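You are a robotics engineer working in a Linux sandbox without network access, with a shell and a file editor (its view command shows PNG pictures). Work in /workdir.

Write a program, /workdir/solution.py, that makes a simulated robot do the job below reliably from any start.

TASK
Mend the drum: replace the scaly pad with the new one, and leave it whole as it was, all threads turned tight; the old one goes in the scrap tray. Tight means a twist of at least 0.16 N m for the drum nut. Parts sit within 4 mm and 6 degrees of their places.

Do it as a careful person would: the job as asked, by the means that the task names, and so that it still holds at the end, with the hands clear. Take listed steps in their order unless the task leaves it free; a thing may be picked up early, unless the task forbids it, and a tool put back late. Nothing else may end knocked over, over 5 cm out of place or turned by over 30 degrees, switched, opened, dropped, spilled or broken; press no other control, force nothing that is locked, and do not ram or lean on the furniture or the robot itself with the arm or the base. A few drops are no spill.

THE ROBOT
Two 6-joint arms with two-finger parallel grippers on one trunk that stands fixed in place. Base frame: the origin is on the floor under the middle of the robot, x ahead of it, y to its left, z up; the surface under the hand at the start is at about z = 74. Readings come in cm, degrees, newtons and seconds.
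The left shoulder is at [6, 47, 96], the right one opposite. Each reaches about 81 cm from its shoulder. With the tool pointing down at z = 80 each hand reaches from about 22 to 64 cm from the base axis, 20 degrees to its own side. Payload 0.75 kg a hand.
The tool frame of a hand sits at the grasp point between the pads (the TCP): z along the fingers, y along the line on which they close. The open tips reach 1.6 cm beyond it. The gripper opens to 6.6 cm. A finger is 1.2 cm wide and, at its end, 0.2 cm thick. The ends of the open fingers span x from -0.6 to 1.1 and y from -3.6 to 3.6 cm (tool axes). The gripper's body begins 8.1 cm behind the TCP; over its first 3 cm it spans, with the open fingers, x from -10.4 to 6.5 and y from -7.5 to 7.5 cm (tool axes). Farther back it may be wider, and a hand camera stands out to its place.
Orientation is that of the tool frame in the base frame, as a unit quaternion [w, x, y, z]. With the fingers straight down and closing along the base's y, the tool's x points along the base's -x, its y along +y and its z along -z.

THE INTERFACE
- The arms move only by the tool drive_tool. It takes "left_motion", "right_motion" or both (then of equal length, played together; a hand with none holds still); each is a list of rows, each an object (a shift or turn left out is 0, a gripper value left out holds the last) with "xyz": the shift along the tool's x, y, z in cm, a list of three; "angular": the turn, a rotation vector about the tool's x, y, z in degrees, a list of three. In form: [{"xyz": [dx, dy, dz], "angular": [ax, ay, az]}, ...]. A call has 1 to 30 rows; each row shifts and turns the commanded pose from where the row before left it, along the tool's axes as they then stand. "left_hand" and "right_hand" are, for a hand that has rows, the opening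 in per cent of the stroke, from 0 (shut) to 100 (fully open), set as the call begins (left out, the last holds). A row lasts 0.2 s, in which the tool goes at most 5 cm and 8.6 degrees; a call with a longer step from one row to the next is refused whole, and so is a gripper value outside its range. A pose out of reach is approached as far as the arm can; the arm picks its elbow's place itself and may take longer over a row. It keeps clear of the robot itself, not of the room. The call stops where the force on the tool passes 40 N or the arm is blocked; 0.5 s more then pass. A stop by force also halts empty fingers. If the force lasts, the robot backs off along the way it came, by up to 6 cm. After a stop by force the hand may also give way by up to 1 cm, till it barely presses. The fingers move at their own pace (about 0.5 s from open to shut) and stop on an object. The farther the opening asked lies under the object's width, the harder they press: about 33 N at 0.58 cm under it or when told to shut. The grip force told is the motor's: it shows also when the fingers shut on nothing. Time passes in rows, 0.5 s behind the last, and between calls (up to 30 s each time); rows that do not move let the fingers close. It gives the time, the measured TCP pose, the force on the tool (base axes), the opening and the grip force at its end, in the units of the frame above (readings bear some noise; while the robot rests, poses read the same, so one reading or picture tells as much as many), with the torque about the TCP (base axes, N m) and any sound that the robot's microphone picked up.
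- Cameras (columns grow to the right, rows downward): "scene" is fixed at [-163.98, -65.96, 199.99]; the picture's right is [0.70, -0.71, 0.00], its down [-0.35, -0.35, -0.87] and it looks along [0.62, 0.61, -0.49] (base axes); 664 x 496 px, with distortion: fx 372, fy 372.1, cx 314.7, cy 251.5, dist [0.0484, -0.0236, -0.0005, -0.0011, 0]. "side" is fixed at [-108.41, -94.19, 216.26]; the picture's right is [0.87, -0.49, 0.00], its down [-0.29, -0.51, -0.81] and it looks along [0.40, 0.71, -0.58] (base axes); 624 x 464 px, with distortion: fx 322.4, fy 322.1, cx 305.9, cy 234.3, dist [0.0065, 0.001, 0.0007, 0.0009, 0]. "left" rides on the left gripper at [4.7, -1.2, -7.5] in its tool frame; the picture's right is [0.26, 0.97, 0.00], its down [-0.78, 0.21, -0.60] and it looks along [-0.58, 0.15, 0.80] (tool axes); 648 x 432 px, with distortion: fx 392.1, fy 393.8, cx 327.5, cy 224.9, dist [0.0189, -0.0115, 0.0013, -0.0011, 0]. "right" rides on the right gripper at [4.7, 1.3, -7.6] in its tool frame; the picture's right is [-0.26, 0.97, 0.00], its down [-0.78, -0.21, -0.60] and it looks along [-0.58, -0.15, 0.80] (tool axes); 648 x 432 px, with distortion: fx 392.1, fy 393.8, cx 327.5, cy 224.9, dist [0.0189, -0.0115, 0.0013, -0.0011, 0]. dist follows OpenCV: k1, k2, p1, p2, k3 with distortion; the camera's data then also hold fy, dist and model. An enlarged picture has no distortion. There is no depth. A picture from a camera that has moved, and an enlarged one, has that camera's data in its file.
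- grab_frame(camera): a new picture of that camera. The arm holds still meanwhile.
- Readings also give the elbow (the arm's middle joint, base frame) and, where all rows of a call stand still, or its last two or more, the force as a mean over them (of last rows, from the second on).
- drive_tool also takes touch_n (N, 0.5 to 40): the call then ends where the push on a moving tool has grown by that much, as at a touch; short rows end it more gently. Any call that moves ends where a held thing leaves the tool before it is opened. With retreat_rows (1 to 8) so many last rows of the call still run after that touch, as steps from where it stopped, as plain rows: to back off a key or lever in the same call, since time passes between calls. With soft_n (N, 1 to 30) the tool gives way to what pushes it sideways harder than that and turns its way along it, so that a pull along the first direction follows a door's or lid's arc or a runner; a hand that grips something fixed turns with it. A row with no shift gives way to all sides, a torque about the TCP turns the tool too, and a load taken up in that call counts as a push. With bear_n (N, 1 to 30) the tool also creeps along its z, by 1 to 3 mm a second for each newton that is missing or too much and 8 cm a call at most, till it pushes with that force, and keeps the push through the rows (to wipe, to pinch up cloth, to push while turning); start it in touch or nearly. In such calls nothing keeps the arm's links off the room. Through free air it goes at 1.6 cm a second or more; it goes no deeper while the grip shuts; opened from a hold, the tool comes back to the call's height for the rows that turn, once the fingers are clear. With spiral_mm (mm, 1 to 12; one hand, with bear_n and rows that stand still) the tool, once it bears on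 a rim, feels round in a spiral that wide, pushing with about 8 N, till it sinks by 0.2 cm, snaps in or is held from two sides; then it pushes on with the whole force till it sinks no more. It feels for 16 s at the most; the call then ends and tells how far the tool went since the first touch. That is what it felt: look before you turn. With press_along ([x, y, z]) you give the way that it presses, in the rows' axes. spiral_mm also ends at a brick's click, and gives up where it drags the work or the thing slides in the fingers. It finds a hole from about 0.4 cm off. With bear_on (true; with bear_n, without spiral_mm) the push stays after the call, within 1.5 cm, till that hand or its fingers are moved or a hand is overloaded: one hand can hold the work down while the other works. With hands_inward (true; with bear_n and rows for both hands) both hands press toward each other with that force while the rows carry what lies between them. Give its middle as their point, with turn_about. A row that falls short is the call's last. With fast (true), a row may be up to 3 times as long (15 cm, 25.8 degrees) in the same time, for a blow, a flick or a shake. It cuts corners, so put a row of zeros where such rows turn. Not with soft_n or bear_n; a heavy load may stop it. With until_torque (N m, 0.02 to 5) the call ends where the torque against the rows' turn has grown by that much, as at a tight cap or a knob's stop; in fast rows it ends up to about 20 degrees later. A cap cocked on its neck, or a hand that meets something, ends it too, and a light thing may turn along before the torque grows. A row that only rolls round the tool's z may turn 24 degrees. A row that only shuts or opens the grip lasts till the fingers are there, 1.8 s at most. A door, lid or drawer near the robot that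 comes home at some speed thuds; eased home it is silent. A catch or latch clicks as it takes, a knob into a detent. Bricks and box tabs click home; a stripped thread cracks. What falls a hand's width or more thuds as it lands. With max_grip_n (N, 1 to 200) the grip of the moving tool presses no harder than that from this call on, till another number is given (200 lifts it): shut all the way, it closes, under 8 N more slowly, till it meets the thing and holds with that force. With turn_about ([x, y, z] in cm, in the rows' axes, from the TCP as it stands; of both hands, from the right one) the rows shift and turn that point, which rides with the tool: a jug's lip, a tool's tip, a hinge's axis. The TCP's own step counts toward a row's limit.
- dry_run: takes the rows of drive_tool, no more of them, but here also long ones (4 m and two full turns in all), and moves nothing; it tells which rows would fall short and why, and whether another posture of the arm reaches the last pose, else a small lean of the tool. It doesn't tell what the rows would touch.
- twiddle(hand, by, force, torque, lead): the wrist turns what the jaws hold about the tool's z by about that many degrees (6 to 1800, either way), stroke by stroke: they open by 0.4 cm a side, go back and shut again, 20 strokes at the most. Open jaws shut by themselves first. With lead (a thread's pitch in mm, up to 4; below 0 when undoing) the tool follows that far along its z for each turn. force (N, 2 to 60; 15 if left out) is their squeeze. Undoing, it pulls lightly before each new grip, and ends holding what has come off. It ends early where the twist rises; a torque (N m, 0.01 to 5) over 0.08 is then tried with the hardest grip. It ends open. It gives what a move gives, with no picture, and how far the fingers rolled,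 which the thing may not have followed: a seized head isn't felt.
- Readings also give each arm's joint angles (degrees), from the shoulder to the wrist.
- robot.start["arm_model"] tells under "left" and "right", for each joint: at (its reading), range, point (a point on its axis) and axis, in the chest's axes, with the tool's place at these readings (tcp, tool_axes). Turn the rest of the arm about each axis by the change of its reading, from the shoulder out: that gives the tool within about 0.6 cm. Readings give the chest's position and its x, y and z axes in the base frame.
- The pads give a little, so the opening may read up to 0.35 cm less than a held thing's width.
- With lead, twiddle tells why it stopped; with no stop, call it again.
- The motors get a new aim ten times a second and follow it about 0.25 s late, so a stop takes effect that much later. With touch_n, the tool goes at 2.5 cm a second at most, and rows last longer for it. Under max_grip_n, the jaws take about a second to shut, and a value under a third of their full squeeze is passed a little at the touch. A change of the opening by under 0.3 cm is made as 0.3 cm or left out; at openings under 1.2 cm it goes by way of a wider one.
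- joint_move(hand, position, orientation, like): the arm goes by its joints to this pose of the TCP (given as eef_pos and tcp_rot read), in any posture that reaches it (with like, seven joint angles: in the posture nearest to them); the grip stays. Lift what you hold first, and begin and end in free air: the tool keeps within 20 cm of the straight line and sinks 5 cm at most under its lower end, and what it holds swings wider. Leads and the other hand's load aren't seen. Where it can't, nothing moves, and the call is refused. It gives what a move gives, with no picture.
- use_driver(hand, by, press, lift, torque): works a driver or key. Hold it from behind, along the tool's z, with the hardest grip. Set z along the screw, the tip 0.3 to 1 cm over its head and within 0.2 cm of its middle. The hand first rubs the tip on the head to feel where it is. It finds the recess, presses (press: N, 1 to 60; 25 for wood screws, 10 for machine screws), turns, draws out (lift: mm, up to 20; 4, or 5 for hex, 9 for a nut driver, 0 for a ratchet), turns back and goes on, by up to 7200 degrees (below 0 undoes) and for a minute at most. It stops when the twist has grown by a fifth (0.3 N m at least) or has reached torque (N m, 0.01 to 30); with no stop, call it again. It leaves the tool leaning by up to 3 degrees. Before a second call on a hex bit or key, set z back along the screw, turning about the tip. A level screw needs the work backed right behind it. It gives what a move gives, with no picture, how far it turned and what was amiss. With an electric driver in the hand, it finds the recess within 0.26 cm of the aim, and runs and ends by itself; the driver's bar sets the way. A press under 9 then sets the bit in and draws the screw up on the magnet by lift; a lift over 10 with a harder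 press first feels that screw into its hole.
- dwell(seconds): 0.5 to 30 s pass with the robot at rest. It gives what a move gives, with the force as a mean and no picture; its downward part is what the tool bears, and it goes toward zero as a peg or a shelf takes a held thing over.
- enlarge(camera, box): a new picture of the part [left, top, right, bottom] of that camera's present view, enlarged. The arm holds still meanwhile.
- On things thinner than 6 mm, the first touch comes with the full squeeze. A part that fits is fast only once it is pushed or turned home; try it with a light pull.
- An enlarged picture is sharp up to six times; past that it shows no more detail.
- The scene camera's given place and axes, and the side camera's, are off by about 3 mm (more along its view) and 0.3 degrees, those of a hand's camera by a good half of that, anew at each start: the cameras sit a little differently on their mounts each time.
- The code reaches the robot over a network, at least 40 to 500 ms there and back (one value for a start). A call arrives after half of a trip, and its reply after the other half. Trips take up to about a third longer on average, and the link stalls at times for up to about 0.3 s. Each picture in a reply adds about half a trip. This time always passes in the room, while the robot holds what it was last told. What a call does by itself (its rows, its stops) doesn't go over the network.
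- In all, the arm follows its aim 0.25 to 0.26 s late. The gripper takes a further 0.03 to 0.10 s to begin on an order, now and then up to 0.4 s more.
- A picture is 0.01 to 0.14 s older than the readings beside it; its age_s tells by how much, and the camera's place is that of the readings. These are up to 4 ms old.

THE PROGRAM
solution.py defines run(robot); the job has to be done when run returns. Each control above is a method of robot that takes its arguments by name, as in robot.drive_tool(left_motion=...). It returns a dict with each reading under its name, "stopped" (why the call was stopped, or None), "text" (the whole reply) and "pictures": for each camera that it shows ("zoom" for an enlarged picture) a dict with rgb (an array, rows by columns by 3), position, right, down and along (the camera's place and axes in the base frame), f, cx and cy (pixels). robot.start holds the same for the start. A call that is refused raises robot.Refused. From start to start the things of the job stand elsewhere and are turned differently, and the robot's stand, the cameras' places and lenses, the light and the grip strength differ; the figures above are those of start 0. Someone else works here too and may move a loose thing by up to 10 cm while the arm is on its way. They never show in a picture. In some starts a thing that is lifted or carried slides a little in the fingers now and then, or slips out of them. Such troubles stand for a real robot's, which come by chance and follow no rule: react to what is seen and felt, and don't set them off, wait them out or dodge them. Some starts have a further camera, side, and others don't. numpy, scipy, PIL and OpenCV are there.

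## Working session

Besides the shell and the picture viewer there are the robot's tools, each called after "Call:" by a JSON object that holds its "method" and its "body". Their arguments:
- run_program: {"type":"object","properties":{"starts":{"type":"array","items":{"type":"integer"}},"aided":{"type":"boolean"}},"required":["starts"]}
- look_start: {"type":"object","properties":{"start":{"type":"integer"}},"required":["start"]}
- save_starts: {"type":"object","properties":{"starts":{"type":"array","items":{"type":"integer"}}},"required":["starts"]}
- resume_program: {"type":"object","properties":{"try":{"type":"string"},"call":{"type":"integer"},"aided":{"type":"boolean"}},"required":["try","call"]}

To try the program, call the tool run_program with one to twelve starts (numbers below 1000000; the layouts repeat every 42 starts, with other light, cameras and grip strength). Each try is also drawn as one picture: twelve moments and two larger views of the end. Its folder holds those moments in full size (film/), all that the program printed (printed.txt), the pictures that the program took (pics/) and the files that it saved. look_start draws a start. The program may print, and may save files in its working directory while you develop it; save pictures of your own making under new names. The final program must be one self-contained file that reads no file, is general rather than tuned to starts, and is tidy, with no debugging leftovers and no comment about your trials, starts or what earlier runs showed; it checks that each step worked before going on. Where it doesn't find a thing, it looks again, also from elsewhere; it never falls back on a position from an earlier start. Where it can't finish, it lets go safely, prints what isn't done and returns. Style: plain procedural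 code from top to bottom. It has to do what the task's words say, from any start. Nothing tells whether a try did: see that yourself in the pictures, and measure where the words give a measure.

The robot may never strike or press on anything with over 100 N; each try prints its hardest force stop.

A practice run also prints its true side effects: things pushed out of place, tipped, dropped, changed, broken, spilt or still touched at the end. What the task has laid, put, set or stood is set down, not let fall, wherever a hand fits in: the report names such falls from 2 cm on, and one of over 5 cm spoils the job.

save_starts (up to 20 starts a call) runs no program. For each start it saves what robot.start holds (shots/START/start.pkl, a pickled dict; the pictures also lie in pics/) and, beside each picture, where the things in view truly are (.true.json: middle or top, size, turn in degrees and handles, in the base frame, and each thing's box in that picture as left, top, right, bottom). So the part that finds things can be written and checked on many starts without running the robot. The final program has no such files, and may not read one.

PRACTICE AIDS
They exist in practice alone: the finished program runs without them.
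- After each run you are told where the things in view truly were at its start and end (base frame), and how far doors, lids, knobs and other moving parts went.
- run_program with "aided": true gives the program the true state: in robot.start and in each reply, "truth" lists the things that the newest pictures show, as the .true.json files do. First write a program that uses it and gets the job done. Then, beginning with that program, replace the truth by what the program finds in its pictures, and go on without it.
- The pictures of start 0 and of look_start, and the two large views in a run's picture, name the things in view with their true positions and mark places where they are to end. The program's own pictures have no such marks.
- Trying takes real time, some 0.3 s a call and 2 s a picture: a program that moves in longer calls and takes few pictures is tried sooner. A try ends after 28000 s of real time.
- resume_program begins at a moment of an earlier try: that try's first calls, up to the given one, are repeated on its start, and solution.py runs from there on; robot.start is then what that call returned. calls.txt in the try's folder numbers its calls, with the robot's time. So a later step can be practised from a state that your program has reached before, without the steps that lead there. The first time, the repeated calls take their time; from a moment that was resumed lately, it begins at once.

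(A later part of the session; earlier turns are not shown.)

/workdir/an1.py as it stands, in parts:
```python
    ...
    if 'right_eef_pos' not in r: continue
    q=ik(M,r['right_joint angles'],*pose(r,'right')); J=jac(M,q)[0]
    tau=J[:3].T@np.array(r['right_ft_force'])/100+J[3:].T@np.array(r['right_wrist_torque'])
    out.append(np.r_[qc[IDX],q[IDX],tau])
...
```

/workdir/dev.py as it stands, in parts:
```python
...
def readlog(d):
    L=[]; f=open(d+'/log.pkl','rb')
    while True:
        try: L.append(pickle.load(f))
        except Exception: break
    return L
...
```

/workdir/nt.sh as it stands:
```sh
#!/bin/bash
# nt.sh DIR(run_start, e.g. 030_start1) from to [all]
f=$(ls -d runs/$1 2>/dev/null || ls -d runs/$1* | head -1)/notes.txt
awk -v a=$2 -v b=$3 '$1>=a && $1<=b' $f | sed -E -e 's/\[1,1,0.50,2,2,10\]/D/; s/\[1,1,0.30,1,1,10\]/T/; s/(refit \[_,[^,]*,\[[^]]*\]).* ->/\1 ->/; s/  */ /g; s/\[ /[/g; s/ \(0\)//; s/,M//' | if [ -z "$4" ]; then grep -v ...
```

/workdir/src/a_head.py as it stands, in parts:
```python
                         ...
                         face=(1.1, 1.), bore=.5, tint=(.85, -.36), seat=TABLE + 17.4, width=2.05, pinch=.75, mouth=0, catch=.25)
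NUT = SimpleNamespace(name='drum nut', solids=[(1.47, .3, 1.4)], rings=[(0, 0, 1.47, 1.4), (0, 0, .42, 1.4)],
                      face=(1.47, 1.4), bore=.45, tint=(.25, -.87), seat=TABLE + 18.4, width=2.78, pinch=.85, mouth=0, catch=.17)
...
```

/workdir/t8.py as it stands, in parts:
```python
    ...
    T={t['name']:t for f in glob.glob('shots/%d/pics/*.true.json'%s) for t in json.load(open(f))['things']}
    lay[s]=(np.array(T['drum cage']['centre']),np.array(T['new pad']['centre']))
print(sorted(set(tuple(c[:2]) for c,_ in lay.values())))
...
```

```bash
cd /workdir; python3 - <<'E'
from dev import *
for d in ('runs/030_start2','runs/030_start0'):
    L=readlog(d)
    for n,name,k,r in L:
        if (d.endswith('2') and n in (572,575,577,578,579)) : print(n,name,r['text'][:900].replace('\n',' | ') if n==578 else (r['right_wrist_torque'],r['right_ft_force'],r['right_opening'],r['right_joint angles']))
L=readlog('runs/030_start2')
for n,name,k,r in L:
    for t in r.get('truth') or []:
        if t['name'] in('drum nut','drum cage') and n>400: print(n,t)
E
```

```text
572 drive_tool ([0.07, 0.13, 0.22], [-0.8, -1.7, 0.5], 2.9, [52.1, 34.2, 0.0, 62.1, 1.6, 86.5, -30.8])
575 drive_tool ([0.09, 0.06, 0.3], [-1.9, -2.4, -0.6], 2.9, [52.1, 34.2, 0.0, 62.1, 1.6, 86.5, -18.8])
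577 drive_tool ([0.02, 0.0, 0.26], [-2.5, -2.1, -0.8], 2.87, [52.1, 34.2, 0.0, 62.1, 1.6, 86.5, -10.8])
578 drive_tool clock: 950.4 | left_eef_pos: [36.35, 36.54, 110.72] | left_tcp_rot: [0.018, 0.175, 0.984, 0.008] | left_ft_force: [-1.0, 0.5, 0.4] | left_wrist_torque: [0.03, -0.01, 0.05] | left_opening: 6.59 | left_grip_force: 0.0 | left_joint angles: [19.8, -8.0, 0.0, 90.1, -1.2, 96.0, -0.6] | left_elbow: [7.6, 46.39, 126.5] | right_eef_pos: [36.61, -6.72, 94.24] | right_tcp_rot: [-0.029, -0.486, 0.874, 0.003] | right_ft_force: [-2.0, -2.0, 1.0] | right_wrist_torque: [0.03, -0.05, 0.03] | right_opening: 2.79 | right_grip_force: 33.2 | right_joint angles: [52.1, 34.2, 0.0, 62.1, 1.6, 86.6, -6.2] | right_elbow: [19.39, -29.79, 117.5] | right joints allow a turn about the tool's z of: [180.0, -170.0] | chest position: [-0.01, -0.0, 96.01] | chest axes: [[1.0, 0.0, 0.0001], [0.0, 1.0, 0.0], [-0.0001, 0.0, 1.0]]
579 drive_tool ([0.12, -0.03, -0.14], [-1.3, -1.1, -0.4], 2.69, [52.2, 34.2, 0.0, 62.1, 1.5, 86.6, 6.4])
401 {'name': 'drum cage', 'centre': [36.5, -6.1, 85.5], 'size': [13.6, 13.6, 20.2], 'yaw': -90.0, 'tilt': 0, 'foot_top_z': [75.4, 95.7]}
402 {'name': 'drum cage', 'centre': [36.5, -6.1, 85.5], 'size': [13.6, 13.6, 20.2], 'yaw': -90.0, 'tilt': 0, 'foot_top_z': [75.4, 95.7]}
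403 {'name': 'drum cage', 'centre': [36.5, -6.1, 85.5], 'size': [13.6, 13.6, 20.2], 'yaw': -90.0, 'tilt': 0, 'foot_top_z': [75.4, 95.6]}
404 {'name': 'drum cage', 'centre': [36.5, -6.1, 85.5], 'size': [13.6, 13.6, 20.2], 'yaw': -90.0, 'tilt': 0, 'foot_top_z': [75.4, 95.7]}
405 {'name': 'drum cage', 'centre': [36.5, -6.1, 85.5], 'size': [13.6, 13.6, 20.2], 'yaw': -90.0, 'tilt': 0, 'foot_top_z': [75.4, 95.6]}
406 {'name': 'drum cage', 'centre': [36.4, -6.1, 85.5], 'size': [13.6, 13.6, 20.2], 'yaw': -90.0, 'tilt': 1, 'foot_top_z': [75.4, 95.7]}
407 {'name': 'drum cage', 'centre': [36.4, -6.2, 85.6], 'size': [13.6, 13.6, 20.2], 'yaw': -90.0, 'tilt': 1, 'foot_top_z': [75.4, 95.7]}
408 {'name': 'drum cage', 'centre': [36.5, -6.1, 85.5], 'size': [13.6, 13.6, 20.2], 'yaw': -90.0, 'tilt': 0, 'foot_top_z': [75.4, 95.6]}
409 {'name': 'drum cage', 'centre': [36.5, -6.1, 85.5], 'size': [13.6, 13.6, 20.2], 'yaw': -90.0, 'tilt': 0, 'foot_top_z': [75.4, 95.6]}
410 {'name': 'drum cage', 'centre': [36.5, -6.1, 85.5], 'size': [13.6, 13.6, 20.2], 'yaw': -90.0, 'tilt': 0, 'foot_top_z': [75.4, 95.6]}
413 {'name': 'drum nut', 'centre': [30.3, -64.6, 74.7], 'size': [3.0, 3.0, 1.4], 'yaw': -21.0, 'tilt': 0, 'foot_top_z': [74.0, 75.4]}
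414 {'name': 'drum nut', 'centre': [30.3, -64.6, 74.7], 'size': [3.0, 3.0, 1.4], 'yaw': -21.0, 'tilt': 0, 'foot_top_z': [74.0, 75.4]}
415 {'name': 'drum nut', 'centre': [30.3, -64.6, 74.7], 'size': [3.0, 3.0, 1.4], 'yaw': -21.0, 'tilt': 0, 'foot_top_z': [74.0, 75.4]}
416 {'name': 'drum nut', 'centre': [30.3, -64.6, 74.7], 'size': [3.0, 3.0, 1.4], 'yaw': -21.0, 'tilt': 0, 'foot_top_z': [74.0, 75.4]}
417 {'name': 'drum nut', 'centre': [30.3, -64.6, 74.7], 'size': [3.0, 3.0, 1.4], 'yaw': -21.0, 'tilt': 0, 'foot_top_z': [74.0, 75.4]}
418 {'name': 'drum nut', 'centre': [30.3, -64.6, 74.7], 'size': [3.0, 3.0, 1.4], 'yaw': -21.0, 'tilt': 0, 'foot_top_z': [74.0, 75.4]}
419 {'name': 'drum nut', 'centre': [30.3, -64.6, 74.7], 'size': [3.0, 3.0, 1.4], 'yaw': -21.0, 'tilt': 0, 'foot_top_z': [74.0, 75.4]}
420 {'name': 'drum nut', 'centre': [30.3, -64.6, 74.7], 'size': [3.0, 3.0, 1.4], 'yaw': -21.0, 'tilt': 0, 'foot_top_z': [74.0, 75.4]}
421 {'name': 'drum nut', 'centre': [30.2, -64.6, 74.7], 'size': [3.0, 3.0, 1.4], 'yaw': -20.0, 'tilt': 0, 'foot_top_z': [74.0, 75.4]}
422 {'name': 'drum nut', 'centre': [30.5, -64.9, 79.1], 'size': [3.0, 3.0, 1.4], 'yaw': -20.0, 'tilt': 0, 'foot_top_z': [78.4, 79.8]}
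423 {'name': 'drum nut', 'centre': [30.5, -64.9, 79.1], 'size': [3.0, 3.0, 1.4], 'yaw': -20.0, 'tilt': 0, 'foot_top_z': [78.4, 79.8]}
424 {'name': 'drum nut', 'centre': [30.4, -65.0, 100.5], 'size': [3.0, 3.0, 1.4], 'yaw': -20.0, 'tilt': 0, 'foot_top_z': [99.8, 101.2]}
425 {'name': 'drum nut', 'centre': [35.8, -6.4, 99.0], 'size': [3.0, 3.0, 1.4], 'yaw': 69.0, 'tilt': 3, 'foot_top_z': [98.2, 99.8]}
425 {'name': 'drum cage', 'centre': [36.5, -6.1, 85.5], 'size': [13.6, 13.6, 20.2], 'yaw': -90.0, 'tilt': 0, 'foot_top_z': [75.4, 95.6]}
426 {'name': 'drum nut', 'centre': [35.8, -6.4, 99.0], 'size': [3.0, 3.0, 1.4], 'yaw': 69.0, 'tilt': 3, 'foot_top_z': [98.2, 99.8]}
426 {'name': 'drum cage', 'centre': [36.5, -6.1, 85.5], 'size': [13.6, 13.6, 20.2], 'yaw': -90.0, 'tilt': 0, 'foot_top_z': [75.4, 95.6]}
427 {'name': 'drum nut', 'centre': [36.6, -6.2, 97.6], 'size': [3.0, 3.0, 1.4], 'yaw': 69.0, 'tilt': 1, 'foot_top_z': [96.9, 98.4]}
427 {'name': 'drum cage', 'centre': [36.5, -6.1, 85.5], 'size': [13.6, 13.6, 20.2], 'yaw': -90.0, 'tilt': 0, 'foot_top_z': [75.4, 95.6]}
428 {'name': 'drum nut', 'centre': [36.4, -6.2, 96.6], 'size': [3.0, 3.0, 1.4], 'yaw': 69.0, 'tilt': 1, 'foot_top_z': [95.9, 97.4]}
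428 {'name': 'drum cage', 'centre': [36.5, -6.1, 85.5], 'size': [13.6, 13.6, 20.2], 'yaw': -90.0, 'tilt': 0, 'foot_top_z': [75.4, 95.6]}
429 {'name': 'drum nut', 'centre': [36.3, -6.3, 96.8], 'size': [3.0, 3.0, 1.4], 'yaw': 69.0, 'tilt': 1, 'foot_top_z': [96.1, 97.6]}
429 {'name': 'drum cage', 'centre': [36.5, -6.1, 85.5], 'size': [13.6, 13.6, 20.2], 'yaw': -90.0, 'tilt': 0, 'foot_top_z': [75.4, 95.6]}
430 {'name': 'drum nut', 'centre': [36.3, -6.0, 97.2], 'size': [3.0, 3.0, 1.4], 'yaw': 69.0, 'tilt': 1, 'foot_top_z': [96.4, 97.9]}
430 {'name': 'drum cage', 'centre': [36.5, -6.1, 85.5], 'size': [13.6, 13.6, 20.2], 'yaw': -90.0, 'tilt': 0, 'foot_top_z': [75.4, 95.6]}
431 {'name': 'drum nut', 'centre': [36.3, -6.1, 97.0], 'size': [3.0, 3.0, 1.4], 'yaw': 69.0, 'tilt': 1, 'foot_top_z': [96.3, 97.7]}
431 {'name': 'drum cage', 'centre': [36.5, -6.1, 85.5], 'size': [13.6, 13.6, 20.2], 'yaw': -90.0, 'tilt': 0, 'foot_top_z': [75.4, 95.6]}
432 {'name': 'drum nut', 'centre': [36.4, -6.1, 96.8], 'size': [3.0, 3.0, 1.4], 'yaw': 69.0, 'tilt': 1, 'foot_top_z': [96.1, 97.6]}
432 {'name': 'drum cage', 'centre': [36.5, -6.1, 85.5], 'size': [13.6, 13.6, 20.2], 'yaw': -90.0, 'tilt': 0, 'foot_top_z': [75.4, 95.6]}
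433 {'name': 'drum nut', 'centre': [36.3, -6.2, 97.0], 'size': [3.0, 3.0, 1.4], 'yaw': 68.0, 'tilt': 1, 'foot_top_z': [96.2, 97.7]}
433 {'name': 'drum cage', 'centre': [36.5, -6.1, 85.5], 'size': [13.6, 13.6, 20.2], 'yaw': -90.0, 'tilt': 0, 'foot_top_z': [75.4, 95.6]}
434 {'name': 'drum nut', 'centre': [36.4, -6.2, 97.0], 'size': [3.0, 3.0, 1.4], 'yaw': 68.0, 'tilt': 1, 'foot_top_z': [96.2, 97.7]}
434 {'name': 'drum cage', 'centre': [36.5, -6.1, 85.5], 'size': [13.6, 13.6, 20.2], 'yaw': -90.0, 'tilt': 0, 'foot_top_z': [75.4, 95.6]}
435 {'name': 'drum nut', 'centre': [36.3, -6.2, 96.9], 'size': [3.0, 3.0, 1.4], 'yaw': 68.0, 'tilt': 1, 'foot_top_z': [96.2, 97.7]}
435 {'name': 'drum cage', 'centre': [36.5, -6.1, 85.5], 'size': [13.6, 13.6, 20.2], 'yaw': -90.0, 'tilt': 0, 'foot_top_z': [75.4, 95.6]}
436 {'name': 'drum nut', 'centre': [36.4, -6.2, 97.0], 'size': [3.0, 3.0, 1.4], 'yaw': 68.0, 'tilt': 1, 'foot_top_z': [96.2, 97.7]}
436 {'name': 'drum cage', 'centre': [36.5, -6.1, 85.5], 'size': [13.6, 13.6, 20.2], 'yaw': -90.0, 'tilt': 0, 'foot_top_z': [75.4, 95.6]}
437 {'name': 'drum nut', 'centre': [36.3, -6.3, 96.9], 'size': [3.0, 3.0, 1.4], 'yaw': 68.0, 'tilt': 1, 'foot_top_z': [96.2, 97.7]}
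437 {'name': 'drum cage', 'centre': [36.5, -6.1, 85.5], 'size': [13.6, 13.6, 20.2], 'yaw': -90.0, 'tilt': 0, 'foot_top_z': [75.4, 95.6]}
438 {'name': 'drum nut', 'centre': [36.3, -6.2, 96.8], 'size': [3.0, 3.0, 1.4], 'yaw': 68.0, 'tilt': 1, 'foot_top_z': [96.1, 97.6]}
438 {'name': 'drum cage', 'centre': [36.5, -6.1, 85.5], 'size': [13.6, 13.6, 20.2], 'yaw': -90.0, 'tilt': 0, 'foot_top_z': [75.4, 95.6]}
439 {'name': 'drum nut', 'centre': [36.3, -6.3, 96.5], 'size': [3.0, 3.0, 1.4], 'yaw': 68.0, 'tilt': 2, 'foot_top_z': [95.8, 97.3]}
439 {'name': 'drum cage', 'centre': [36.5, -6.1, 85.5], 'size': [13.6, 13.6, 20.2], 'yaw': -90.0, 'tilt': 0, 'foot_top_z': [75.4, 95.6]}
440 {'name': 'drum nut', 'centre': [36.4, -6.2, 96.4], 'size': [3.0, 3.0, 1.4], 'yaw': 68.0, 'tilt': 1, 'foot_top_z': [95.6, 97.1]}
440 {'name': 'drum cage', 'centre': [36.5, -6.1, 85.5], 'size': [13.6, 13.6, 20.2], 'yaw': -90.0, 'tilt': 0, 'foot_top_z': [75.4, 95.6]}
441 {'name': 'drum nut', 'centre': [36.3, -6.2, 96.2], 'size': [3.0, 3.0, 1.4], 'yaw': 68.0, 'tilt': 2, 'foot_top_z': [95.5, 96.9]}
441 {'name': 'drum cage', 'centre': [36.5, -6.1, 85.5], 'size': [13.6, 13.6, 20.2], 'yaw': -90.0, 'tilt': 0, 'foot_top_z': [75.4, 95.6]}
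442 {'name': 'drum nut', 'centre': [36.4, -6.2, 95.7], 'size': [3.0, 3.0, 1.4], 'yaw': 73.0, 'tilt': 0, 'foot_top_z': [95.0, 96.4]}
442 {'name': 'drum cage', 'centre': [36.5, -6.1, 85.5], 'size': [13.6, 13.6, 20.2], 'yaw': -90.0, 'tilt': 0, 'foot_top_z': [75.4, 95.6]}
443 {'name': 'drum nut', 'centre': [36.4, -6.2, 94.6], 'size': [3.0, 3.0, 1.4], 'yaw': 73.0, 'tilt': 1, 'foot_top_z': [93.9, 95.3]}
443 {'name': 'drum cage', 'centre': [36.5, -6.1, 85.5], 'size': [13.6, 13.6, 20.2], 'yaw': -90.0, 'tilt': 0, 'foot_top_z': [75.4, 95.6]}
444 {'name': 'drum nut', 'centre': [36.5, -6.1, 94.6], 'size': [3.0, 3.0, 1.4], 'yaw': 73.0, 'tilt': 1, 'foot_top_z': [93.8, 95.3]}
444 {'name': 'drum cage', 'centre': [36.5, -6.1, 85.5], 'size': [13.6, 13.6, 20.2], 'yaw': -90.0, 'tilt': 0, 'foot_top_z': [75.4, 95.6]}
445 {'name': 'drum nut', 'centre': [36.4, -6.2, 94.5], 'size': [3.0, 3.0, 1.4], 'yaw': 73.0, 'tilt': 1, 'foot_top_z': [93.8, 95.2]}
445 {'name': 'drum cage', 'centre': [36.5, -6.1, 85.5], 'size': [13.6, 13.6, 20.2], 'yaw': -90.0, 'tilt': 0, 'foot_top_z': [75.4, 95.6]}
446 {'name': 'drum nut', 'centre': [36.4, -6.2, 94.4], 'size': [3.0, 3.0, 1.4], 'yaw': 73.0, 'tilt': 1, 'foot_top_z': [93.6, 95.1]}
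446 {'name': 'drum cage', 'centre': [36.5, -6.1, 85.5], 'size': [13.6, 13.6, 20.2], 'yaw': -90.0, 'tilt': 0, 'foot_top_z': [75.4, 95.6]}
447 {'name': 'drum nut', 'centre': [36.4, -6.3, 94.3], 'size': [3.0, 3.0, 1.4], 'yaw': 73.0, 'tilt': 1, 'foot_top_z': [93.6, 95.1]}
447 {'name': 'drum cage', 'centre': [36.4, -6.1, 85.5], 'size': [13.6, 13.6, 20.2], 'yaw': -90.0, 'tilt': 1, 'foot_top_z': [75.4, 95.7]}
448 {'name': 'drum nut', 'centre': [36.3, -6.3, 94.3], 'size': [3.0, 3.0, 1.4], 'yaw': 74.0, 'tilt': 1, 'foot_top_z': [93.6, 95.0]}
448 {'name': 'drum cage', 'centre': [36.4, -6.1, 85.6], 'size': [13.6, 13.6, 20.2], 'yaw': -90.0, 'tilt': 1, 'foot_top_z': [75.3, 95.8]}
449 {'name': 'drum nut', 'centre': [36.4, -6.2, 94.2], 'size': [3.0, 3.0, 1.4], 'yaw': 74.0, 'tilt': 1, 'foot_top_z': [93.5, 94.9]}
449 {'name': 'drum cage', 'centre': [36.4, -6.1, 85.5], 'size': [13.6, 13.6, 20.2], 'yaw': -90.0, 'tilt': 0, 'foot_top_z': [75.4, 95.7]}
450 {'name': 'drum nut', 'centre': [36.3, -6.3, 94.0], 'size': [3.0, 3.0, 1.4], 'yaw': 74.0, 'tilt': 1, 'foot_top_z': [93.2, 94.7]}
450 {'name': 'drum cage', 'centre': [36.4, -6.2, 85.6], 'size': [13.6, 13.6, 20.2], 'yaw': -90.0, 'tilt': 1, 'foot_top_z': [75.3, 95.8]}
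451 {'name': 'drum nut', 'centre': [36.4, -6.2, 93.9], 'size': [3.0, 3.0, 1.4], 'yaw': 74.0, 'tilt': 1, 'foot_top_z': [93.2, 94.7]}
451 {'name': 'drum cage', 'centre': [36.4, -6.1, 85.5], 'size': [13.6, 13.6, 20.2], 'yaw': -90.0, 'tilt': 1, 'foot_top_z': [75.3, 95.7]}
452 {'name': 'drum nut', 'centre': [36.4, -6.2, 93.9], 'size': [3.0, 3.0, 1.4], 'yaw': 74.0, 'tilt': 1, 'foot_top_z': [93.2, 94.6]}
452 {'name': 'drum cage', 'centre': [36.4, -6.1, 85.5], 'size': [13.6, 13.6, 20.2], 'yaw': -90.0, 'tilt': 1, 'foot_top_z': [75.4, 95.7]}
453 {'name': 'drum nut', 'centre': [36.4, -6.2, 93.9], 'size': [3.0, 3.0, 1.4], 'yaw': 74.0, 'tilt': 0, 'foot_top_z': [93.2, 94.6]}
453 {'name': 'drum cage', 'centre': [36.4, -6.1, 85.5], 'size': [13.6, 13.6, 20.2], 'yaw': -90.0, 'tilt': 1, 'foot_top_z': [75.4, 95.7]}
454 {'name': 'drum nut', 'centre': [36.5, -6.1, 93.9], 'size': [3.0, 3.0, 1.4], 'yaw': 74.0, 'tilt': 0, 'foot_top_z': [93.2, 94.6]}
454 {'name': 'drum cage', 'centre': [36.5, -6.1, 85.5], 'size': [13.6, 13.6, 20.2], 'yaw': -90.0, 'tilt': 0, 'foot_top_z': [75.4, 95.6]}
455 {'name': 'drum nut', 'centre': [36.5, -6.1, 93.9], 'size': [3.0, 3.0, 1.4], 'yaw': 74.0, 'tilt': 0, 'foot_top_z': [93.2, 94.6]}
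455 {'name': 'drum cage', 'centre': [36.5, -6.1, 85.5], 'size': [13.6, 13.6, 20.2], 'yaw': -90.0, 'tilt': 0, 'foot_top_z': [75.4, 95.6]}
456 {'name': 'drum nut', 'centre': [36.5, -6.1, 93.9], 'size': [3.0, 3.0, 1.4], 'yaw': 74.0, 'tilt': 0, 'foot_top_z': [93.2, 94.6]}
456 {'name': 'drum cage', 'centre': [36.5, -6.1, 85.5], 'size': [13.6, 13.6, 20.2], 'yaw': -90.0, 'tilt': 0, 'foot_top_z': [75.4, 95.6]}
457 {'name': 'drum nut', 'centre': [36.5, -6.1, 93.9], 'size': [3.0, 3.0, 1.4], 'yaw': 74.0, 'tilt': 0, 'foot_top_z': [93.2, 94.6]}
457 {'name': 'drum cage', 'centre': [36.5, -6.1, 85.5], 'size': [13.6, 13.6, 20.2], 'yaw': -90.0, 'tilt': 0, 'foot_top_z': [75.4, 95.6]}
458 {'name': 'drum nut', 'centre': [36.5, -6.1, 93.9], 'size': [3.0, 3.0, 1.4], 'yaw': 74.0, 'tilt': 0, 'foot_top_z': [93.2, 94.6]}
458 {'name': 'drum cage', 'centre': [36.5, -6.1, 85.5], 'size': [13.6, 13.6, 20.2], 'yaw': -90.0, 'tilt': 0, 'foot_top_z': [75.4, 95.6]}
459 {'name': 'drum nut', 'centre': [36.5, -6.1, 93.9], 'size': [3.0, 3.0, 1.4], 'yaw': 74.0, 'tilt': 0, 'foot_top_z': [93.2, 94.6]}
459 {'name': 'drum cage', 'centre': [36.5, -6.1, 85.5], 'size': [13.6, 13.6, 20.2], 'yaw': -90.0, 'tilt': 0, 'foot_top_z': [75.4, 95.6]}
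460 {'name': 'drum nut', 'centre': [36.5, -6.1, 93.9], 'size': [3.0, 3.0, 1.4], 'yaw': 74.0, 'tilt': 0, 'foot_top_z': [93.2, 94.6]}
460 {'name': 'drum cage', 'centre': [36.5, -6.1, 85.5], 'size': [13.6, 13.6, 20.2], 'yaw': -90.0, 'tilt': 0, 'foot_top_z': [75.4, 95.6]}
461 {'name': 'drum nut', 'centre': [36.5, -6.1, 93.9], 'size': [3.0, 3.0, 1.4], 'yaw': 74.0, 'tilt': 0, 'foot_top_z': [93.2, 94.6]}
461 {'name': 'drum cage', 'centre': [36.5, -6.1, 85.5], 'size': [13.6, 13.6, 20.2], 'yaw': -90.0, 'tilt': 0, 'foot_top_z': [75.4, 95.6]}
462 {'name': 'drum nut', 'centre': [36.5, -6.1, 93.9], 'size': [3.0, 3.0, 1.4], 'yaw': 74.0, 'tilt': 0, 'foot_top_z': [93.2, 94.6]}
462 {'name': 'drum cage', 'centre': [36.5, -6.1, 85.5], 'size': [13.6, 13.6, 20.2], 'yaw': -90.0, 'tilt': 0, 'foot_top_z': [75.4, 95.6]}
463 {'name': 'drum nut', 'centre': [36.5, -6.1, 93.9], 'size': [3.0, 3.0, 1.4], 'yaw': 74.0, 'tilt': 0, 'foot_top_z': [93.2, 94.6]}
463 {'name': 'drum cage', 'centre': [36.5, -6.1, 85.5], 'size': [13.6, 13.6, 20.2], 'yaw': -90.0, 'tilt': 0, 'foot_top_z': [75.4, 95.6]}
464 {'name': 'drum nut', 'centre': [36.5, -6.0, 93.9], 'size': [3.0, 3.0, 1.4], 'yaw': -21.0, 'tilt': 0, 'foot_top_z': [93.2, 94.6]}
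464 {'name': 'drum cage', 'centre': [36.5, -6.0, 85.5], 'size': [13.6, 13.6, 20.2], 'yaw': -90.0, 'tilt': 0, 'foot_top_z': [75.4, 95.7]}
465 {'name': 'drum nut', 'centre': [36.6, -6.0, 93.9], 'size': [3.0, 3.0, 1.4], 'yaw': -117.0, 'tilt': 0, 'foot_top_z': [93.1, 94.6]}
< truncated lines 109-239 >
... 'yaw': -93.0, 'tilt': 0, 'foot_top_z': [75.4, 95.6]}
531 {'name': 'drum nut', 'centre': [36.5, -6.0, 93.3], 'size': [3.0, 3.0, 1.4], 'yaw': -153.0, 'tilt': 0, 'foot_top_z': [92.6, 94.0]}
531 {'name': 'drum cage', 'centre': [36.5, -6.0, 85.5], 'size': [13.6, 13.6, 20.2], 'yaw': -93.0, 'tilt': 0, 'foot_top_z': [75.4, 95.6]}
532 {'name': 'drum nut', 'centre': [36.5, -6.0, 93.3], 'size': [3.0, 3.0, 1.4], 'yaw': -168.0, 'tilt': 0, 'foot_top_z': [92.6, 94.0]}
532 {'name': 'drum cage', 'centre': [36.5, -6.0, 85.5], 'size': [13.6, 13.6, 20.2], 'yaw': -93.0, 'tilt': 0, 'foot_top_z': [75.4, 95.6]}
533 {'name': 'drum nut', 'centre': [36.5, -6.0, 93.3], 'size': [3.0, 3.0, 1.4], 'yaw': 177.0, 'tilt': 0, 'foot_top_z': [92.6, 94.0]}
533 {'name': 'drum cage', 'centre': [36.5, -6.0, 85.5], 'size': [13.6, 13.6, 20.2], 'yaw': -93.0, 'tilt': 0, 'foot_top_z': [75.4, 95.6]}
534 {'name': 'drum nut', 'centre': [36.5, -6.0, 93.3], 'size': [3.0, 3.0, 1.4], 'yaw': 162.0, 'tilt': 0, 'foot_top_z': [92.6, 94.0]}
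534 {'name': 'drum cage', 'centre': [36.5, -6.0, 85.5], 'size': [13.6, 13.6, 20.2], 'yaw': -93.0, 'tilt': 0, 'foot_top_z': [75.4, 95.6]}
535 {'name': 'drum nut', 'centre': [36.5, -6.1, 93.3], 'size': [3.0, 3.0, 1.4], 'yaw': 147.0, 'tilt': 0, 'foot_top_z': [92.6, 94.0]}
535 {'name': 'drum cage', 'centre': [36.5, -6.0, 85.5], 'size': [13.6, 13.6, 20.2], 'yaw': -93.0, 'tilt': 0, 'foot_top_z': [75.4, 95.6]}
536 {'name': 'drum nut', 'centre': [36.5, -6.1, 93.3], 'size': [3.0, 3.0, 1.4], 'yaw': 132.0, 'tilt': 0, 'foot_top_z': [92.6, 94.0]}
536 {'name': 'drum cage', 'centre': [36.5, -6.0, 85.5], 'size': [13.6, 13.6, 20.2], 'yaw': -93.0, 'tilt': 0, 'foot_top_z': [75.4, 95.7]}
537 {'name': 'drum nut', 'centre': [36.5, -6.1, 93.3], 'size': [3.0, 3.0, 1.4], 'yaw': 117.0, 'tilt': 0, 'foot_top_z': [92.6, 94.0]}
537 {'name': 'drum cage', 'centre': [36.5, -6.1, 85.5], 'size': [13.6, 13.6, 20.2], 'yaw': -93.0, 'tilt': 0, 'foot_top_z': [75.4, 95.7]}
538 {'name': 'drum nut', 'centre': [36.5, -6.0, 93.3], 'size': [3.0, 3.0, 1.4], 'yaw': 117.0, 'tilt': 0, 'foot_top_z': [92.6, 94.0]}
538 {'name': 'drum cage', 'centre': [36.5, -6.0, 85.5], 'size': [13.6, 13.6, 20.2], 'yaw': -93.0, 'tilt': 0, 'foot_top_z': [75.4, 95.6]}
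539 {'name': 'drum nut', 'centre': [36.5, -6.0, 93.3], 'size': [3.0, 3.0, 1.4], 'yaw': 117.0, 'tilt': 0, 'foot_top_z': [92.6, 94.0]}
539 {'name': 'drum cage', 'centre': [36.5, -6.0, 85.5], 'size': [13.6, 13.6, 20.2], 'yaw': -93.0, 'tilt': 0, 'foot_top_z': [75.4, 95.6]}
540 {'name': 'drum nut', 'centre': [36.5, -6.0, 93.3], 'size': [3.0, 3.0, 1.4], 'yaw': 117.0, 'tilt': 0, 'foot_top_z': [92.6, 94.0]}
540 {'name': 'drum cage', 'centre': [36.5, -6.0, 85.5], 'size': [13.6, 13.6, 20.2], 'yaw': -93.0, 'tilt': 0, 'foot_top_z': [75.4, 95.6]}
541 {'name': 'drum nut', 'centre': [36.5, -6.0, 93.3], 'size': [3.0, 3.0, 1.4], 'yaw': 117.0, 'tilt': 0, 'foot_top_z': [92.6, 94.0]}
541 {'name': 'drum cage', 'centre': [36.5, -6.0, 85.5], 'size': [13.6, 13.6, 20.2], 'yaw': -93.0, 'tilt': 0, 'foot_top_z': [75.4, 95.6]}
542 {'name': 'drum nut', 'centre': [36.5, -6.1, 93.3], 'size': [3.0, 3.0, 1.4], 'yaw': 117.0, 'tilt': 0, 'foot_top_z': [92.6, 94.0]}
542 {'name': 'drum cage', 'centre': [36.5, -6.0, 85.5], 'size': [13.6, 13.6, 20.2], 'yaw': -93.0, 'tilt': 0, 'foot_top_z': [75.4, 95.6]}
543 {'name': 'drum nut', 'centre': [36.5, -6.1, 93.3], 'size': [3.0, 3.0, 1.4], 'yaw': 103.0, 'tilt': 0, 'foot_top_z': [92.6, 94.0]}
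543 {'name': 'drum cage', 'centre': [36.5, -6.0, 85.5], 'size': [13.6, 13.6, 20.2], 'yaw': -93.0, 'tilt': 0, 'foot_top_z': [75.4, 95.6]}
544 {'name': 'drum nut', 'centre': [36.5, -6.0, 93.3], 'size': [3.0, 3.0, 1.4], 'yaw': 88.0, 'tilt': 0, 'foot_top_z': [92.6, 94.0]}
544 {'name': 'drum cage', 'centre': [36.5, -6.0, 85.5], 'size': [13.6, 13.6, 20.2], 'yaw': -93.0, 'tilt': 0, 'foot_top_z': [75.4, 95.6]}
545 {'name': 'drum nut', 'centre': [36.5, -6.0, 93.3], 'size': [3.0, 3.0, 1.4], 'yaw': 76.0, 'tilt': 0, 'foot_top_z': [92.6, 94.0]}
545 {'name': 'drum cage', 'centre': [36.5, -6.0, 85.5], 'size': [13.6, 13.6, 20.2], 'yaw': -93.0, 'tilt': 0, 'foot_top_z': [75.4, 95.6]}
546 {'name': 'drum nut', 'centre': [36.5, -6.0, 93.3], 'size': [3.0, 3.0, 1.4], 'yaw': 64.0, 'tilt': 0, 'foot_top_z': [92.6, 94.0]}
546 {'name': 'drum cage', 'centre': [36.5, -6.0, 85.5], 'size': [13.6, 13.6, 20.2], 'yaw': -93.0, 'tilt': 0, 'foot_top_z': [75.4, 95.6]}
547 {'name': 'drum nut', 'centre': [36.5, -6.0, 93.3], 'size': [3.0, 3.0, 1.4], 'yaw': 51.0, 'tilt': 0, 'foot_top_z': [92.6, 94.0]}
547 {'name': 'drum cage', 'centre': [36.5, -6.0, 85.5], 'size': [13.6, 13.6, 20.2], 'yaw': -93.0, 'tilt': 0, 'foot_top_z': [75.4, 95.6]}
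548 {'name': 'drum nut', 'centre': [36.6, -6.0, 93.3], 'size': [3.0, 3.0, 1.4], 'yaw': 36.0, 'tilt': 0, 'foot_top_z': [92.6, 94.0]}
548 {'name': 'drum cage', 'centre': [36.5, -6.0, 85.5], 'size': [13.6, 13.6, 20.2], 'yaw': -93.0, 'tilt': 0, 'foot_top_z': [75.4, 95.7]}
549 {'name': 'drum nut', 'centre': [36.6, -5.9, 93.3], 'size': [3.0, 3.0, 1.4], 'yaw': 22.0, 'tilt': 0, 'foot_top_z': [92.6, 94.0]}
549 {'name': 'drum cage', 'centre': [36.5, -6.0, 85.5], 'size': [13.6, 13.6, 20.2], 'yaw': -93.0, 'tilt': 0, 'foot_top_z': [75.4, 95.7]}
550 {'name': 'drum nut', 'centre': [36.6, -5.9, 93.3], 'size': [3.0, 3.0, 1.4], 'yaw': 7.0, 'tilt': 1, 'foot_top_z': [92.6, 94.0]}
550 {'name': 'drum cage', 'centre': [36.6, -6.0, 85.5], 'size': [13.6, 13.6, 20.2], 'yaw': -93.0, 'tilt': 1, 'foot_top_z': [75.3, 95.7]}
551 {'name': 'drum nut', 'centre': [36.6, -5.9, 93.3], 'size': [3.0, 3.0, 1.4], 'yaw': -8.0, 'tilt': 1, 'foot_top_z': [92.6, 94.0]}
551 {'name': 'drum cage', 'centre': [36.6, -5.9, 85.6], 'size': [13.6, 13.6, 20.2], 'yaw': -93.0, 'tilt': 1, 'foot_top_z': [75.3, 95.8]}
552 {'name': 'drum nut', 'centre': [36.6, -5.8, 93.3], 'size': [3.0, 3.0, 1.4], 'yaw': -23.0, 'tilt': 1, 'foot_top_z': [92.6, 94.0]}
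552 {'name': 'drum cage', 'centre': [36.6, -5.9, 85.6], 'size': [13.6, 13.6, 20.2], 'yaw': -93.0, 'tilt': 1, 'foot_top_z': [75.3, 95.8]}
553 {'name': 'drum nut', 'centre': [36.7, -5.9, 93.3], 'size': [3.0, 3.0, 1.4], 'yaw': -38.0, 'tilt': 1, 'foot_top_z': [92.6, 94.0]}
553 {'name': 'drum cage', 'centre': [36.6, -5.9, 85.6], 'size': [13.6, 13.6, 20.2], 'yaw': -93.0, 'tilt': 1, 'foot_top_z': [75.3, 95.8]}
554 {'name': 'drum nut', 'centre': [36.7, -5.9, 93.3], 'size': [3.0, 3.0, 1.4], 'yaw': -53.0, 'tilt': 1, 'foot_top_z': [92.6, 94.0]}
554 {'name': 'drum cage', 'centre': [36.6, -6.0, 85.6], 'size': [13.6, 13.6, 20.2], 'yaw': -93.0, 'tilt': 1, 'foot_top_z': [75.3, 95.8]}
555 {'name': 'drum nut', 'centre': [36.7, -5.9, 93.3], 'size': [3.0, 3.0, 1.4], 'yaw': -67.0, 'tilt': 1, 'foot_top_z': [92.6, 94.0]}
555 {'name': 'drum cage', 'centre': [36.6, -6.0, 85.6], 'size': [13.6, 13.6, 20.2], 'yaw': -93.0, 'tilt': 1, 'foot_top_z': [75.3, 95.8]}
556 {'name': 'drum nut', 'centre': [36.7, -6.0, 93.3], 'size': [3.0, 3.0, 1.4], 'yaw': -82.0, 'tilt': 1, 'foot_top_z': [92.6, 94.0]}
556 {'name': 'drum cage', 'centre': [36.6, -6.0, 85.6], 'size': [13.6, 13.6, 20.2], 'yaw': -93.0, 'tilt': 1, 'foot_top_z': [75.4, 95.8]}
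557 {'name': 'drum nut', 'centre': [36.7, -6.1, 93.3], 'size': [3.0, 3.0, 1.4], 'yaw': -97.0, 'tilt': 1, 'foot_top_z': [92.5, 94.0]}
557 {'name': 'drum cage', 'centre': [36.6, -6.0, 85.6], 'size': [13.6, 13.6, 20.2], 'yaw': -92.0, 'tilt': 1, 'foot_top_z': [75.4, 95.7]}
558 {'name': 'drum nut', 'centre': [36.7, -6.1, 93.3], 'size': [3.0, 3.0, 1.4], 'yaw': -112.0, 'tilt': 1, 'foot_top_z': [92.5, 94.0]}
558 {'name': 'drum cage', 'centre': [36.6, -6.1, 85.5], 'size': [13.6, 13.6, 20.2], 'yaw': -92.0, 'tilt': 1, 'foot_top_z': [75.3, 95.8]}
559 {'name': 'drum nut', 'centre': [36.6, -6.2, 93.2], 'size': [3.0, 3.0, 1.4], 'yaw': -127.0, 'tilt': 1, 'foot_top_z': [92.5, 94.0]}
559 {'name': 'drum cage', 'centre': [36.6, -6.1, 85.5], 'size': [13.6, 13.6, 20.2], 'yaw': -92.0, 'tilt': 1, 'foot_top_z': [75.4, 95.7]}
560 {'name': 'drum nut', 'centre': [36.5, -6.2, 93.2], 'size': [3.0, 3.0, 1.4], 'yaw': -142.0, 'tilt': 1, 'foot_top_z': [92.5, 94.0]}
560 {'name': 'drum cage', 'centre': [36.5, -6.1, 85.5], 'size': [13.6, 13.6, 20.2], 'yaw': -92.0, 'tilt': 1, 'foot_top_z': [75.4, 95.7]}
561 {'name': 'drum nut', 'centre': [36.4, -6.2, 93.2], 'size': [3.0, 3.0, 1.4], 'yaw': -157.0, 'tilt': 1, 'foot_top_z': [92.5, 94.0]}
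561 {'name': 'drum cage', 'centre': [36.5, -6.1, 85.5], 'size': [13.6, 13.6, 20.2], 'yaw': -92.0, 'tilt': 1, 'foot_top_z': [75.4, 95.7]}
562 {'name': 'drum nut', 'centre': [36.5, -6.0, 93.2], 'size': [3.0, 3.0, 1.4], 'yaw': -157.0, 'tilt': 0, 'foot_top_z': [92.5, 93.9]}
562 {'name': 'drum cage', 'centre': [36.5, -6.0, 85.5], 'size': [13.6, 13.6, 20.2], 'yaw': -92.0, 'tilt': 0, 'foot_top_z': [75.4, 95.6]}
563 {'name': 'drum nut', 'centre': [36.5, -6.0, 93.2], 'size': [3.0, 3.0, 1.4], 'yaw': -157.0, 'tilt': 0, 'foot_top_z': [92.5, 93.9]}
563 {'name': 'drum cage', 'centre': [36.5, -6.0, 85.5], 'size': [13.6, 13.6, 20.2], 'yaw': -92.0, 'tilt': 0, 'foot_top_z': [75.4, 95.6]}
564 {'name': 'drum nut', 'centre': [36.5, -6.1, 93.2], 'size': [3.0, 3.0, 1.4], 'yaw': -157.0, 'tilt': 0, 'foot_top_z': [92.5, 93.9]}
564 {'name': 'drum cage', 'centre': [36.5, -6.1, 85.5], 'size': [13.6, 13.6, 20.2], 'yaw': -92.0, 'tilt': 0, 'foot_top_z': [75.4, 95.7]}
565 {'name': 'drum nut', 'centre': [36.5, -6.1, 93.2], 'size': [3.0, 3.0, 1.4], 'yaw': -171.0, 'tilt': 0, 'foot_top_z': [92.5, 93.9]}
565 {'name': 'drum cage', 'centre': [36.5, -6.1, 85.5], 'size': [13.6, 13.6, 20.2], 'yaw': -92.0, 'tilt': 0, 'foot_top_z': [75.4, 95.7]}
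566 {'name': 'drum nut', 'centre': [36.5, -6.1, 93.2], 'size': [3.0, 3.0, 1.4], 'yaw': 173.0, 'tilt': 0, 'foot_top_z': [92.5, 93.9]}
566 {'name': 'drum cage', 'centre': [36.5, -6.0, 85.5], 'size': [13.6, 13.6, 20.2], 'yaw': -93.0, 'tilt': 0, 'foot_top_z': [75.4, 95.6]}
567 {'name': 'drum nut', 'centre': [36.5, -6.1, 93.2], 'size': [3.0, 3.0, 1.4], 'yaw': 159.0, 'tilt': 0, 'foot_top_z': [92.5, 93.9]}
567 {'name': 'drum cage', 'centre': [36.5, -6.0, 85.5], 'size': [13.6, 13.6, 20.2], 'yaw': -93.0, 'tilt': 0, 'foot_top_z': [75.4, 95.6]}
568 {'name': 'drum nut', 'centre': [36.5, -6.1, 93.2], 'size': [3.0, 3.0, 1.4], 'yaw': 144.0, 'tilt': 0, 'foot_top_z': [92.5, 93.9]}
568 {'name': 'drum cage', 'centre': [36.5, -6.0, 85.5], 'size': [13.6, 13.6, 20.2], 'yaw': -93.0, 'tilt': 0, 'foot_top_z': [75.4, 95.6]}
569 {'name': 'drum nut', 'centre': [36.5, -6.1, 93.2], 'size': [3.0, 3.0, 1.4], 'yaw': 129.0, 'tilt': 0, 'foot_top_z': [92.5, 93.9]}
569 {'name': 'drum cage', 'centre': [36.5, -6.0, 85.5], 'size': [13.6, 13.6, 20.2], 'yaw': -93.0, 'tilt': 0, 'foot_top_z': [75.4, 95.6]}
570 {'name': 'drum nut', 'centre': [36.5, -6.1, 93.2], 'size': [3.0, 3.0, 1.4], 'yaw': 114.0, 'tilt': 0, 'foot_top_z': [92.5, 93.9]}
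570 {'name': 'drum cage', 'centre': [36.5, -6.0, 85.5], 'size': [13.6, 13.6, 20.2], 'yaw': -93.0, 'tilt': 0, 'foot_top_z': [75.4, 95.6]}
571 {'name': 'drum nut', 'centre': [36.5, -6.0, 93.2], 'size': [3.0, 3.0, 1.4], 'yaw': 99.0, 'tilt': 0, 'foot_top_z': [92.4, 93.9]}
571 {'name': 'drum cage', 'centre': [36.5, -6.0, 85.5], 'size': [13.6, 13.6, 20.2], 'yaw': -93.0, 'tilt': 0, 'foot_top_z': [75.4, 95.6]}
572 {'name': 'drum nut', 'centre': [36.5, -6.0, 93.1], 'size': [3.0, 3.0, 1.4], 'yaw': 84.0, 'tilt': 0, 'foot_top_z': [92.4, 93.8]}
572 {'name': 'drum cage', 'centre': [36.5, -6.0, 85.5], 'size': [13.6, 13.6, 20.2], 'yaw': -93.0, 'tilt': 0, 'foot_top_z': [75.4, 95.6]}
573 {'name': 'drum nut', 'centre': [36.5, -6.0, 93.1], 'size': [3.0, 3.0, 1.4], 'yaw': 80.0, 'tilt': 0, 'foot_top_z': [92.4, 93.8]}
573 {'name': 'drum cage', 'centre': [36.5, -6.0, 85.5], 'size': [13.6, 13.6, 20.2], 'yaw': -93.0, 'tilt': 0, 'foot_top_z': [75.4, 95.6]}
574 {'name': 'drum nut', 'centre': [36.5, -6.0, 93.1], 'size': [3.0, 3.0, 1.4], 'yaw': 76.0, 'tilt': 0, 'foot_top_z': [92.4, 93.8]}
574 {'name': 'drum cage', 'centre': [36.5, -6.0, 85.5], 'size': [13.6, 13.6, 20.2], 'yaw': -93.0, 'tilt': 0, 'foot_top_z': [75.4, 95.6]}
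575 {'name': 'drum nut', 'centre': [36.5, -6.0, 93.1], 'size': [3.0, 3.0, 1.4], 'yaw': 73.0, 'tilt': 0, 'foot_top_z': [92.4, 93.8]}
575 {'name': 'drum cage', 'centre': [36.5, -6.0, 85.5], 'size': [13.6, 13.6, 20.2], 'yaw': -93.0, 'tilt': 0, 'foot_top_z': [75.4, 95.6]}
576 {'name': 'drum nut', 'centre': [36.5, -6.0, 93.1], 'size': [3.0, 3.0, 1.4], 'yaw': 72.0, 'tilt': 0, 'foot_top_z': [92.4, 93.8]}
576 {'name': 'drum cage', 'centre': [36.5, -6.0, 85.5], 'size': [13.6, 13.6, 20.2], 'yaw': -93.0, 'tilt': 0, 'foot_top_z': [75.4, 95.6]}
577 {'name': 'drum nut', 'centre': [36.5, -6.0, 93.1], 'size': [3.0, 3.0, 1.4], 'yaw': 72.0, 'tilt': 0, 'foot_top_z': [92.4, 93.8]}
577 {'name': 'drum cage', 'centre': [36.5, -6.0, 85.5], 'size': [13.6, 13.6, 20.2], 'yaw': -93.0, 'tilt': 0, 'foot_top_z': [75.4, 95.6]}
578 {'name': 'drum nut', 'centre': [36.5, -6.0, 93.1], 'size': [3.0, 3.0, 1.4], 'yaw': 72.0, 'tilt': 0, 'foot_top_z': [92.4, 93.8]}
578 {'name': 'drum cage', 'centre': [36.5, -6.0, 85.5], 'size': [13.6, 13.6, 20.2], 'yaw': -93.0, 'tilt': 0, 'foot_top_z': [75.4, 95.6]}
579 {'name': 'drum nut', 'centre': [36.5, -6.0, 93.1], 'size': [3.0, 3.0, 1.4], 'yaw': 70.0, 'tilt': 0, 'foot_top_z': [92.4, 93.8]}
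579 {'name': 'drum cage', 'centre': [36.5, -6.0, 85.5], 'size': [13.6, 13.6, 20.2], 'yaw': -92.0, 'tilt': 0, 'foot_top_z': [75.4, 95.6]}
580 {'name': 'drum nut', 'centre': [36.5, -6.0, 93.1], 'size': [3.0, 3.0, 1.4], 'yaw': 69.0, 'tilt': 0, 'foot_top_z': [92.4, 93.8]}
580 {'name': 'drum cage', 'centre': [36.5, -6.0, 85.5], 'size': [13.6, 13.6, 20.2], 'yaw': -92.0, 'tilt': 0, 'foot_top_z': [75.4, 95.6]}
581 {'name': 'drum nut', 'centre': [36.5, -6.0, 93.2], 'size': [3.0, 3.0, 1.4], 'yaw': 68.0, 'tilt': 0, 'foot_top_z': [92.4, 93.9]}
581 {'name': 'drum cage', 'centre': [36.5, -6.0, 85.5], 'size': [13.6, 13.6, 20.2], 'yaw': -93.0, 'tilt': 0, 'foot_top_z': [75.4, 95.6]}
582 {'name': 'drum nut', 'centre': [36.6, -5.9, 93.2], 'size': [3.0, 3.0, 1.4], 'yaw': 69.0, 'tilt': 1, 'foot_top_z': [92.5, 93.9]}
582 {'name': 'drum cage', 'centre': [36.6, -6.0, 85.5], 'size': [13.6, 13.6, 20.2], 'yaw': -93.0, 'tilt': 1, 'foot_top_z': [75.3, 95.7]}
583 {'name': 'drum nut', 'centre': [36.7, -5.8, 93.2], 'size': [3.0, 3.0, 1.4], 'yaw': 70.0, 'tilt': 1, 'foot_top_z': [92.5, 94.0]}
583 {'name': 'drum cage', 'centre': [36.6, -5.9, 85.6], 'size': [13.6, 13.6, 20.2], 'yaw': -93.0, 'tilt': 1, 'foot_top_z': [75.3, 95.9]}
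584 {'name': 'drum nut', 'centre': [37.0, -5.6, 93.3], 'size': [3.0, 3.0, 1.4], 'yaw': 70.0, 'tilt': 2, 'foot_top_z': [92.5, 94.1]}
584 {'name': 'drum cage', 'centre': [36.8, -5.8, 85.7], 'size': [13.6, 13.6, 20.2], 'yaw': -92.0, 'tilt': 2, 'foot_top_z': [75.2, 96.1]}
585 {'name': 'drum nut', 'centre': [37.2, -5.4, 93.4], 'size': [3.0, 3.0, 1.4], 'yaw': 71.0, 'tilt': 3, 'foot_top_z': [92.6, 94.2]}
585 {'name': 'drum cage', 'centre': [36.9, -5.7, 85.7], 'size': [13.6, 13.6, 20.2], 'yaw': -92.0, 'tilt': 3, 'foot_top_z': [75.1, 96.3]}
```

```bash
cd /workdir; ./nt.sh 030_start4 222 262 all | grep -v "travel .*True\|settle .*True" | cut -c1-140 | head -30; cat > tr.py <<'E'
import sys
from dev import *
# tr.py DIR name a b [arm] : truth of a thing, with grip readings, where it changes
d,name,a,b=sys.argv[1],sys.argv[2],int(sys.argv[3]),int(sys.argv[4]); arm=sys.argv[5] if len(sys.argv)>5 else None; last=None; k=0
for n,nm,kw,r in readlog('runs/'+d):
    if not a<=n<=b: continue
    t=[t for t in r.get('truth') or [] if name in t['name']]
    s=(t[0]['centre'],t[0]['tilt']) if t else None
    g=(r.get(arm+'_opening'),r.get(arm+'_grip_force'),r.get(arm+'_eef_pos')) if arm else ''
    if (s!=last or arm) and k<40: print(n,nm[:5],s,g); k+=1
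    last=s
E
python3 tr.py 030_start4 scaly 238 256 right
```

```text
 224 314.1 ease [left] -> None (3) [49.84 53.9 77.59] load 0.3
 225 316.3 grip [left,4.25] -> 4.24 (1) 0.10
 226 317.7 let_go -> None (5) 
 226 317.7 set_down -> None (14) 
 228 321.9 > scrap_pad [right]
 228 321.9 > find_tray [right]
 230 323.5 find_tray -> [36.2 -23.12 75.6 ] (2) 
 230 323.5 > search [right,scaly pad,[36.6 3.88 77.42],4]
 232 325.6 locate [_,scaly pad,[36.6 3.88 77.42],4,D,None] -> <[36.57 3.89 77.37] t[-0. -0.1] seen 1.00 sup 0.91> scaly pad [36.5, 4.0, 83.4
 232 325.6 search -> <[36.57 3.89 77.37] t[-0. -0.1] seen 1.00 sup 0.91> (2) 
 232 325.6 > pinch_pad [right,scaly pad,[36.57 3.89 77.37],10]
 237 337.6 grip [right,0,10] -> 2.42 (1) 7.80
 237 337.6 pinch_pad -> [[4.09 -3.3 12.04]] (5) 
 237 337.6 > slide [right,[40.66 0.59 99.91]]
 240 342.2 settle [right,[40.66 0.59 90.35],0.15,0.50,2] -> False (2) miss [1.17 -0.57 1.16] [0.8 -1.3 -0.5]
 252 355.8 slide -> True (15) 
238 drive ([36.4, 4.1, 83.8], 0) (2.43, 8.2, [39.92, 1.38, 89.35])
239 drive ([36.6, 4.1, 84.7], 1) (2.43, 8.0, [40.03, 1.35, 90.21])
240 drive ([36.5, 3.9, 83.4], 0) (0.56, 0.1, [41.52, 0.65, 91.5])
241 drive ([36.5, 3.9, 83.4], 0) (0.0, 24.4, [40.07, 1.33, 91.63])
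242 drive ([36.5, 3.9, 83.4], 0) (0.0, 24.1, [40.57, 1.11, 91.77])
243 drive ([36.5, 3.9, 83.4], 0) (0.0, 24.4, [40.38, 1.19, 91.73])
244 drive ([36.5, 3.9, 83.4], 0) (0.0, 24.4, [40.1, 1.21, 92.64])
245 drive ([36.5, 3.9, 83.4], 0) (0.0, 24.4, [40.53, 1.15, 93.11])
246 drive ([36.5, 3.9, 83.4], 0) (0.0, 24.0, [40.4, 1.24, 93.15])
247 drive ([36.5, 3.9, 83.4], 0) (0.0, 23.9, [40.24, 1.19, 94.56])
248 drive ([36.5, 3.9, 83.4], 0) (0.0, 24.0, [40.57, 1.06, 95.74])
249 drive ([36.5, 3.9, 83.4], 0) (0.0, 24.5, [40.35, 1.23, 96.01])
250 drive ([36.5, 3.9, 83.4], 0) (0.0, 24.2, [40.43, 1.23, 96.82])
251 drive ([36.5, 3.9, 83.4], 0) (0.0, 24.1, [40.43, 1.2, 98.56])
252 drive ([36.5, 3.9, 83.4], 0) (0.0, 24.0, [40.31, 1.15, 99.87])
253 drive ([36.5, 3.9, 83.4], 0) (0.0, 23.8, [40.54, 1.2, 109.88])
254 drive ([36.5, 3.9, 83.4], 0) (0.0, 24.0, [40.42, -26.54, 109.66])
255 drive ([36.5, 3.9, 83.4], 0) (0.0, 23.7, [40.23, -25.87, 91.96])
256 drive ([36.5, 3.9, 83.4], 0) (0.0, 24.3, [40.18, -26.01, 89.09])
```

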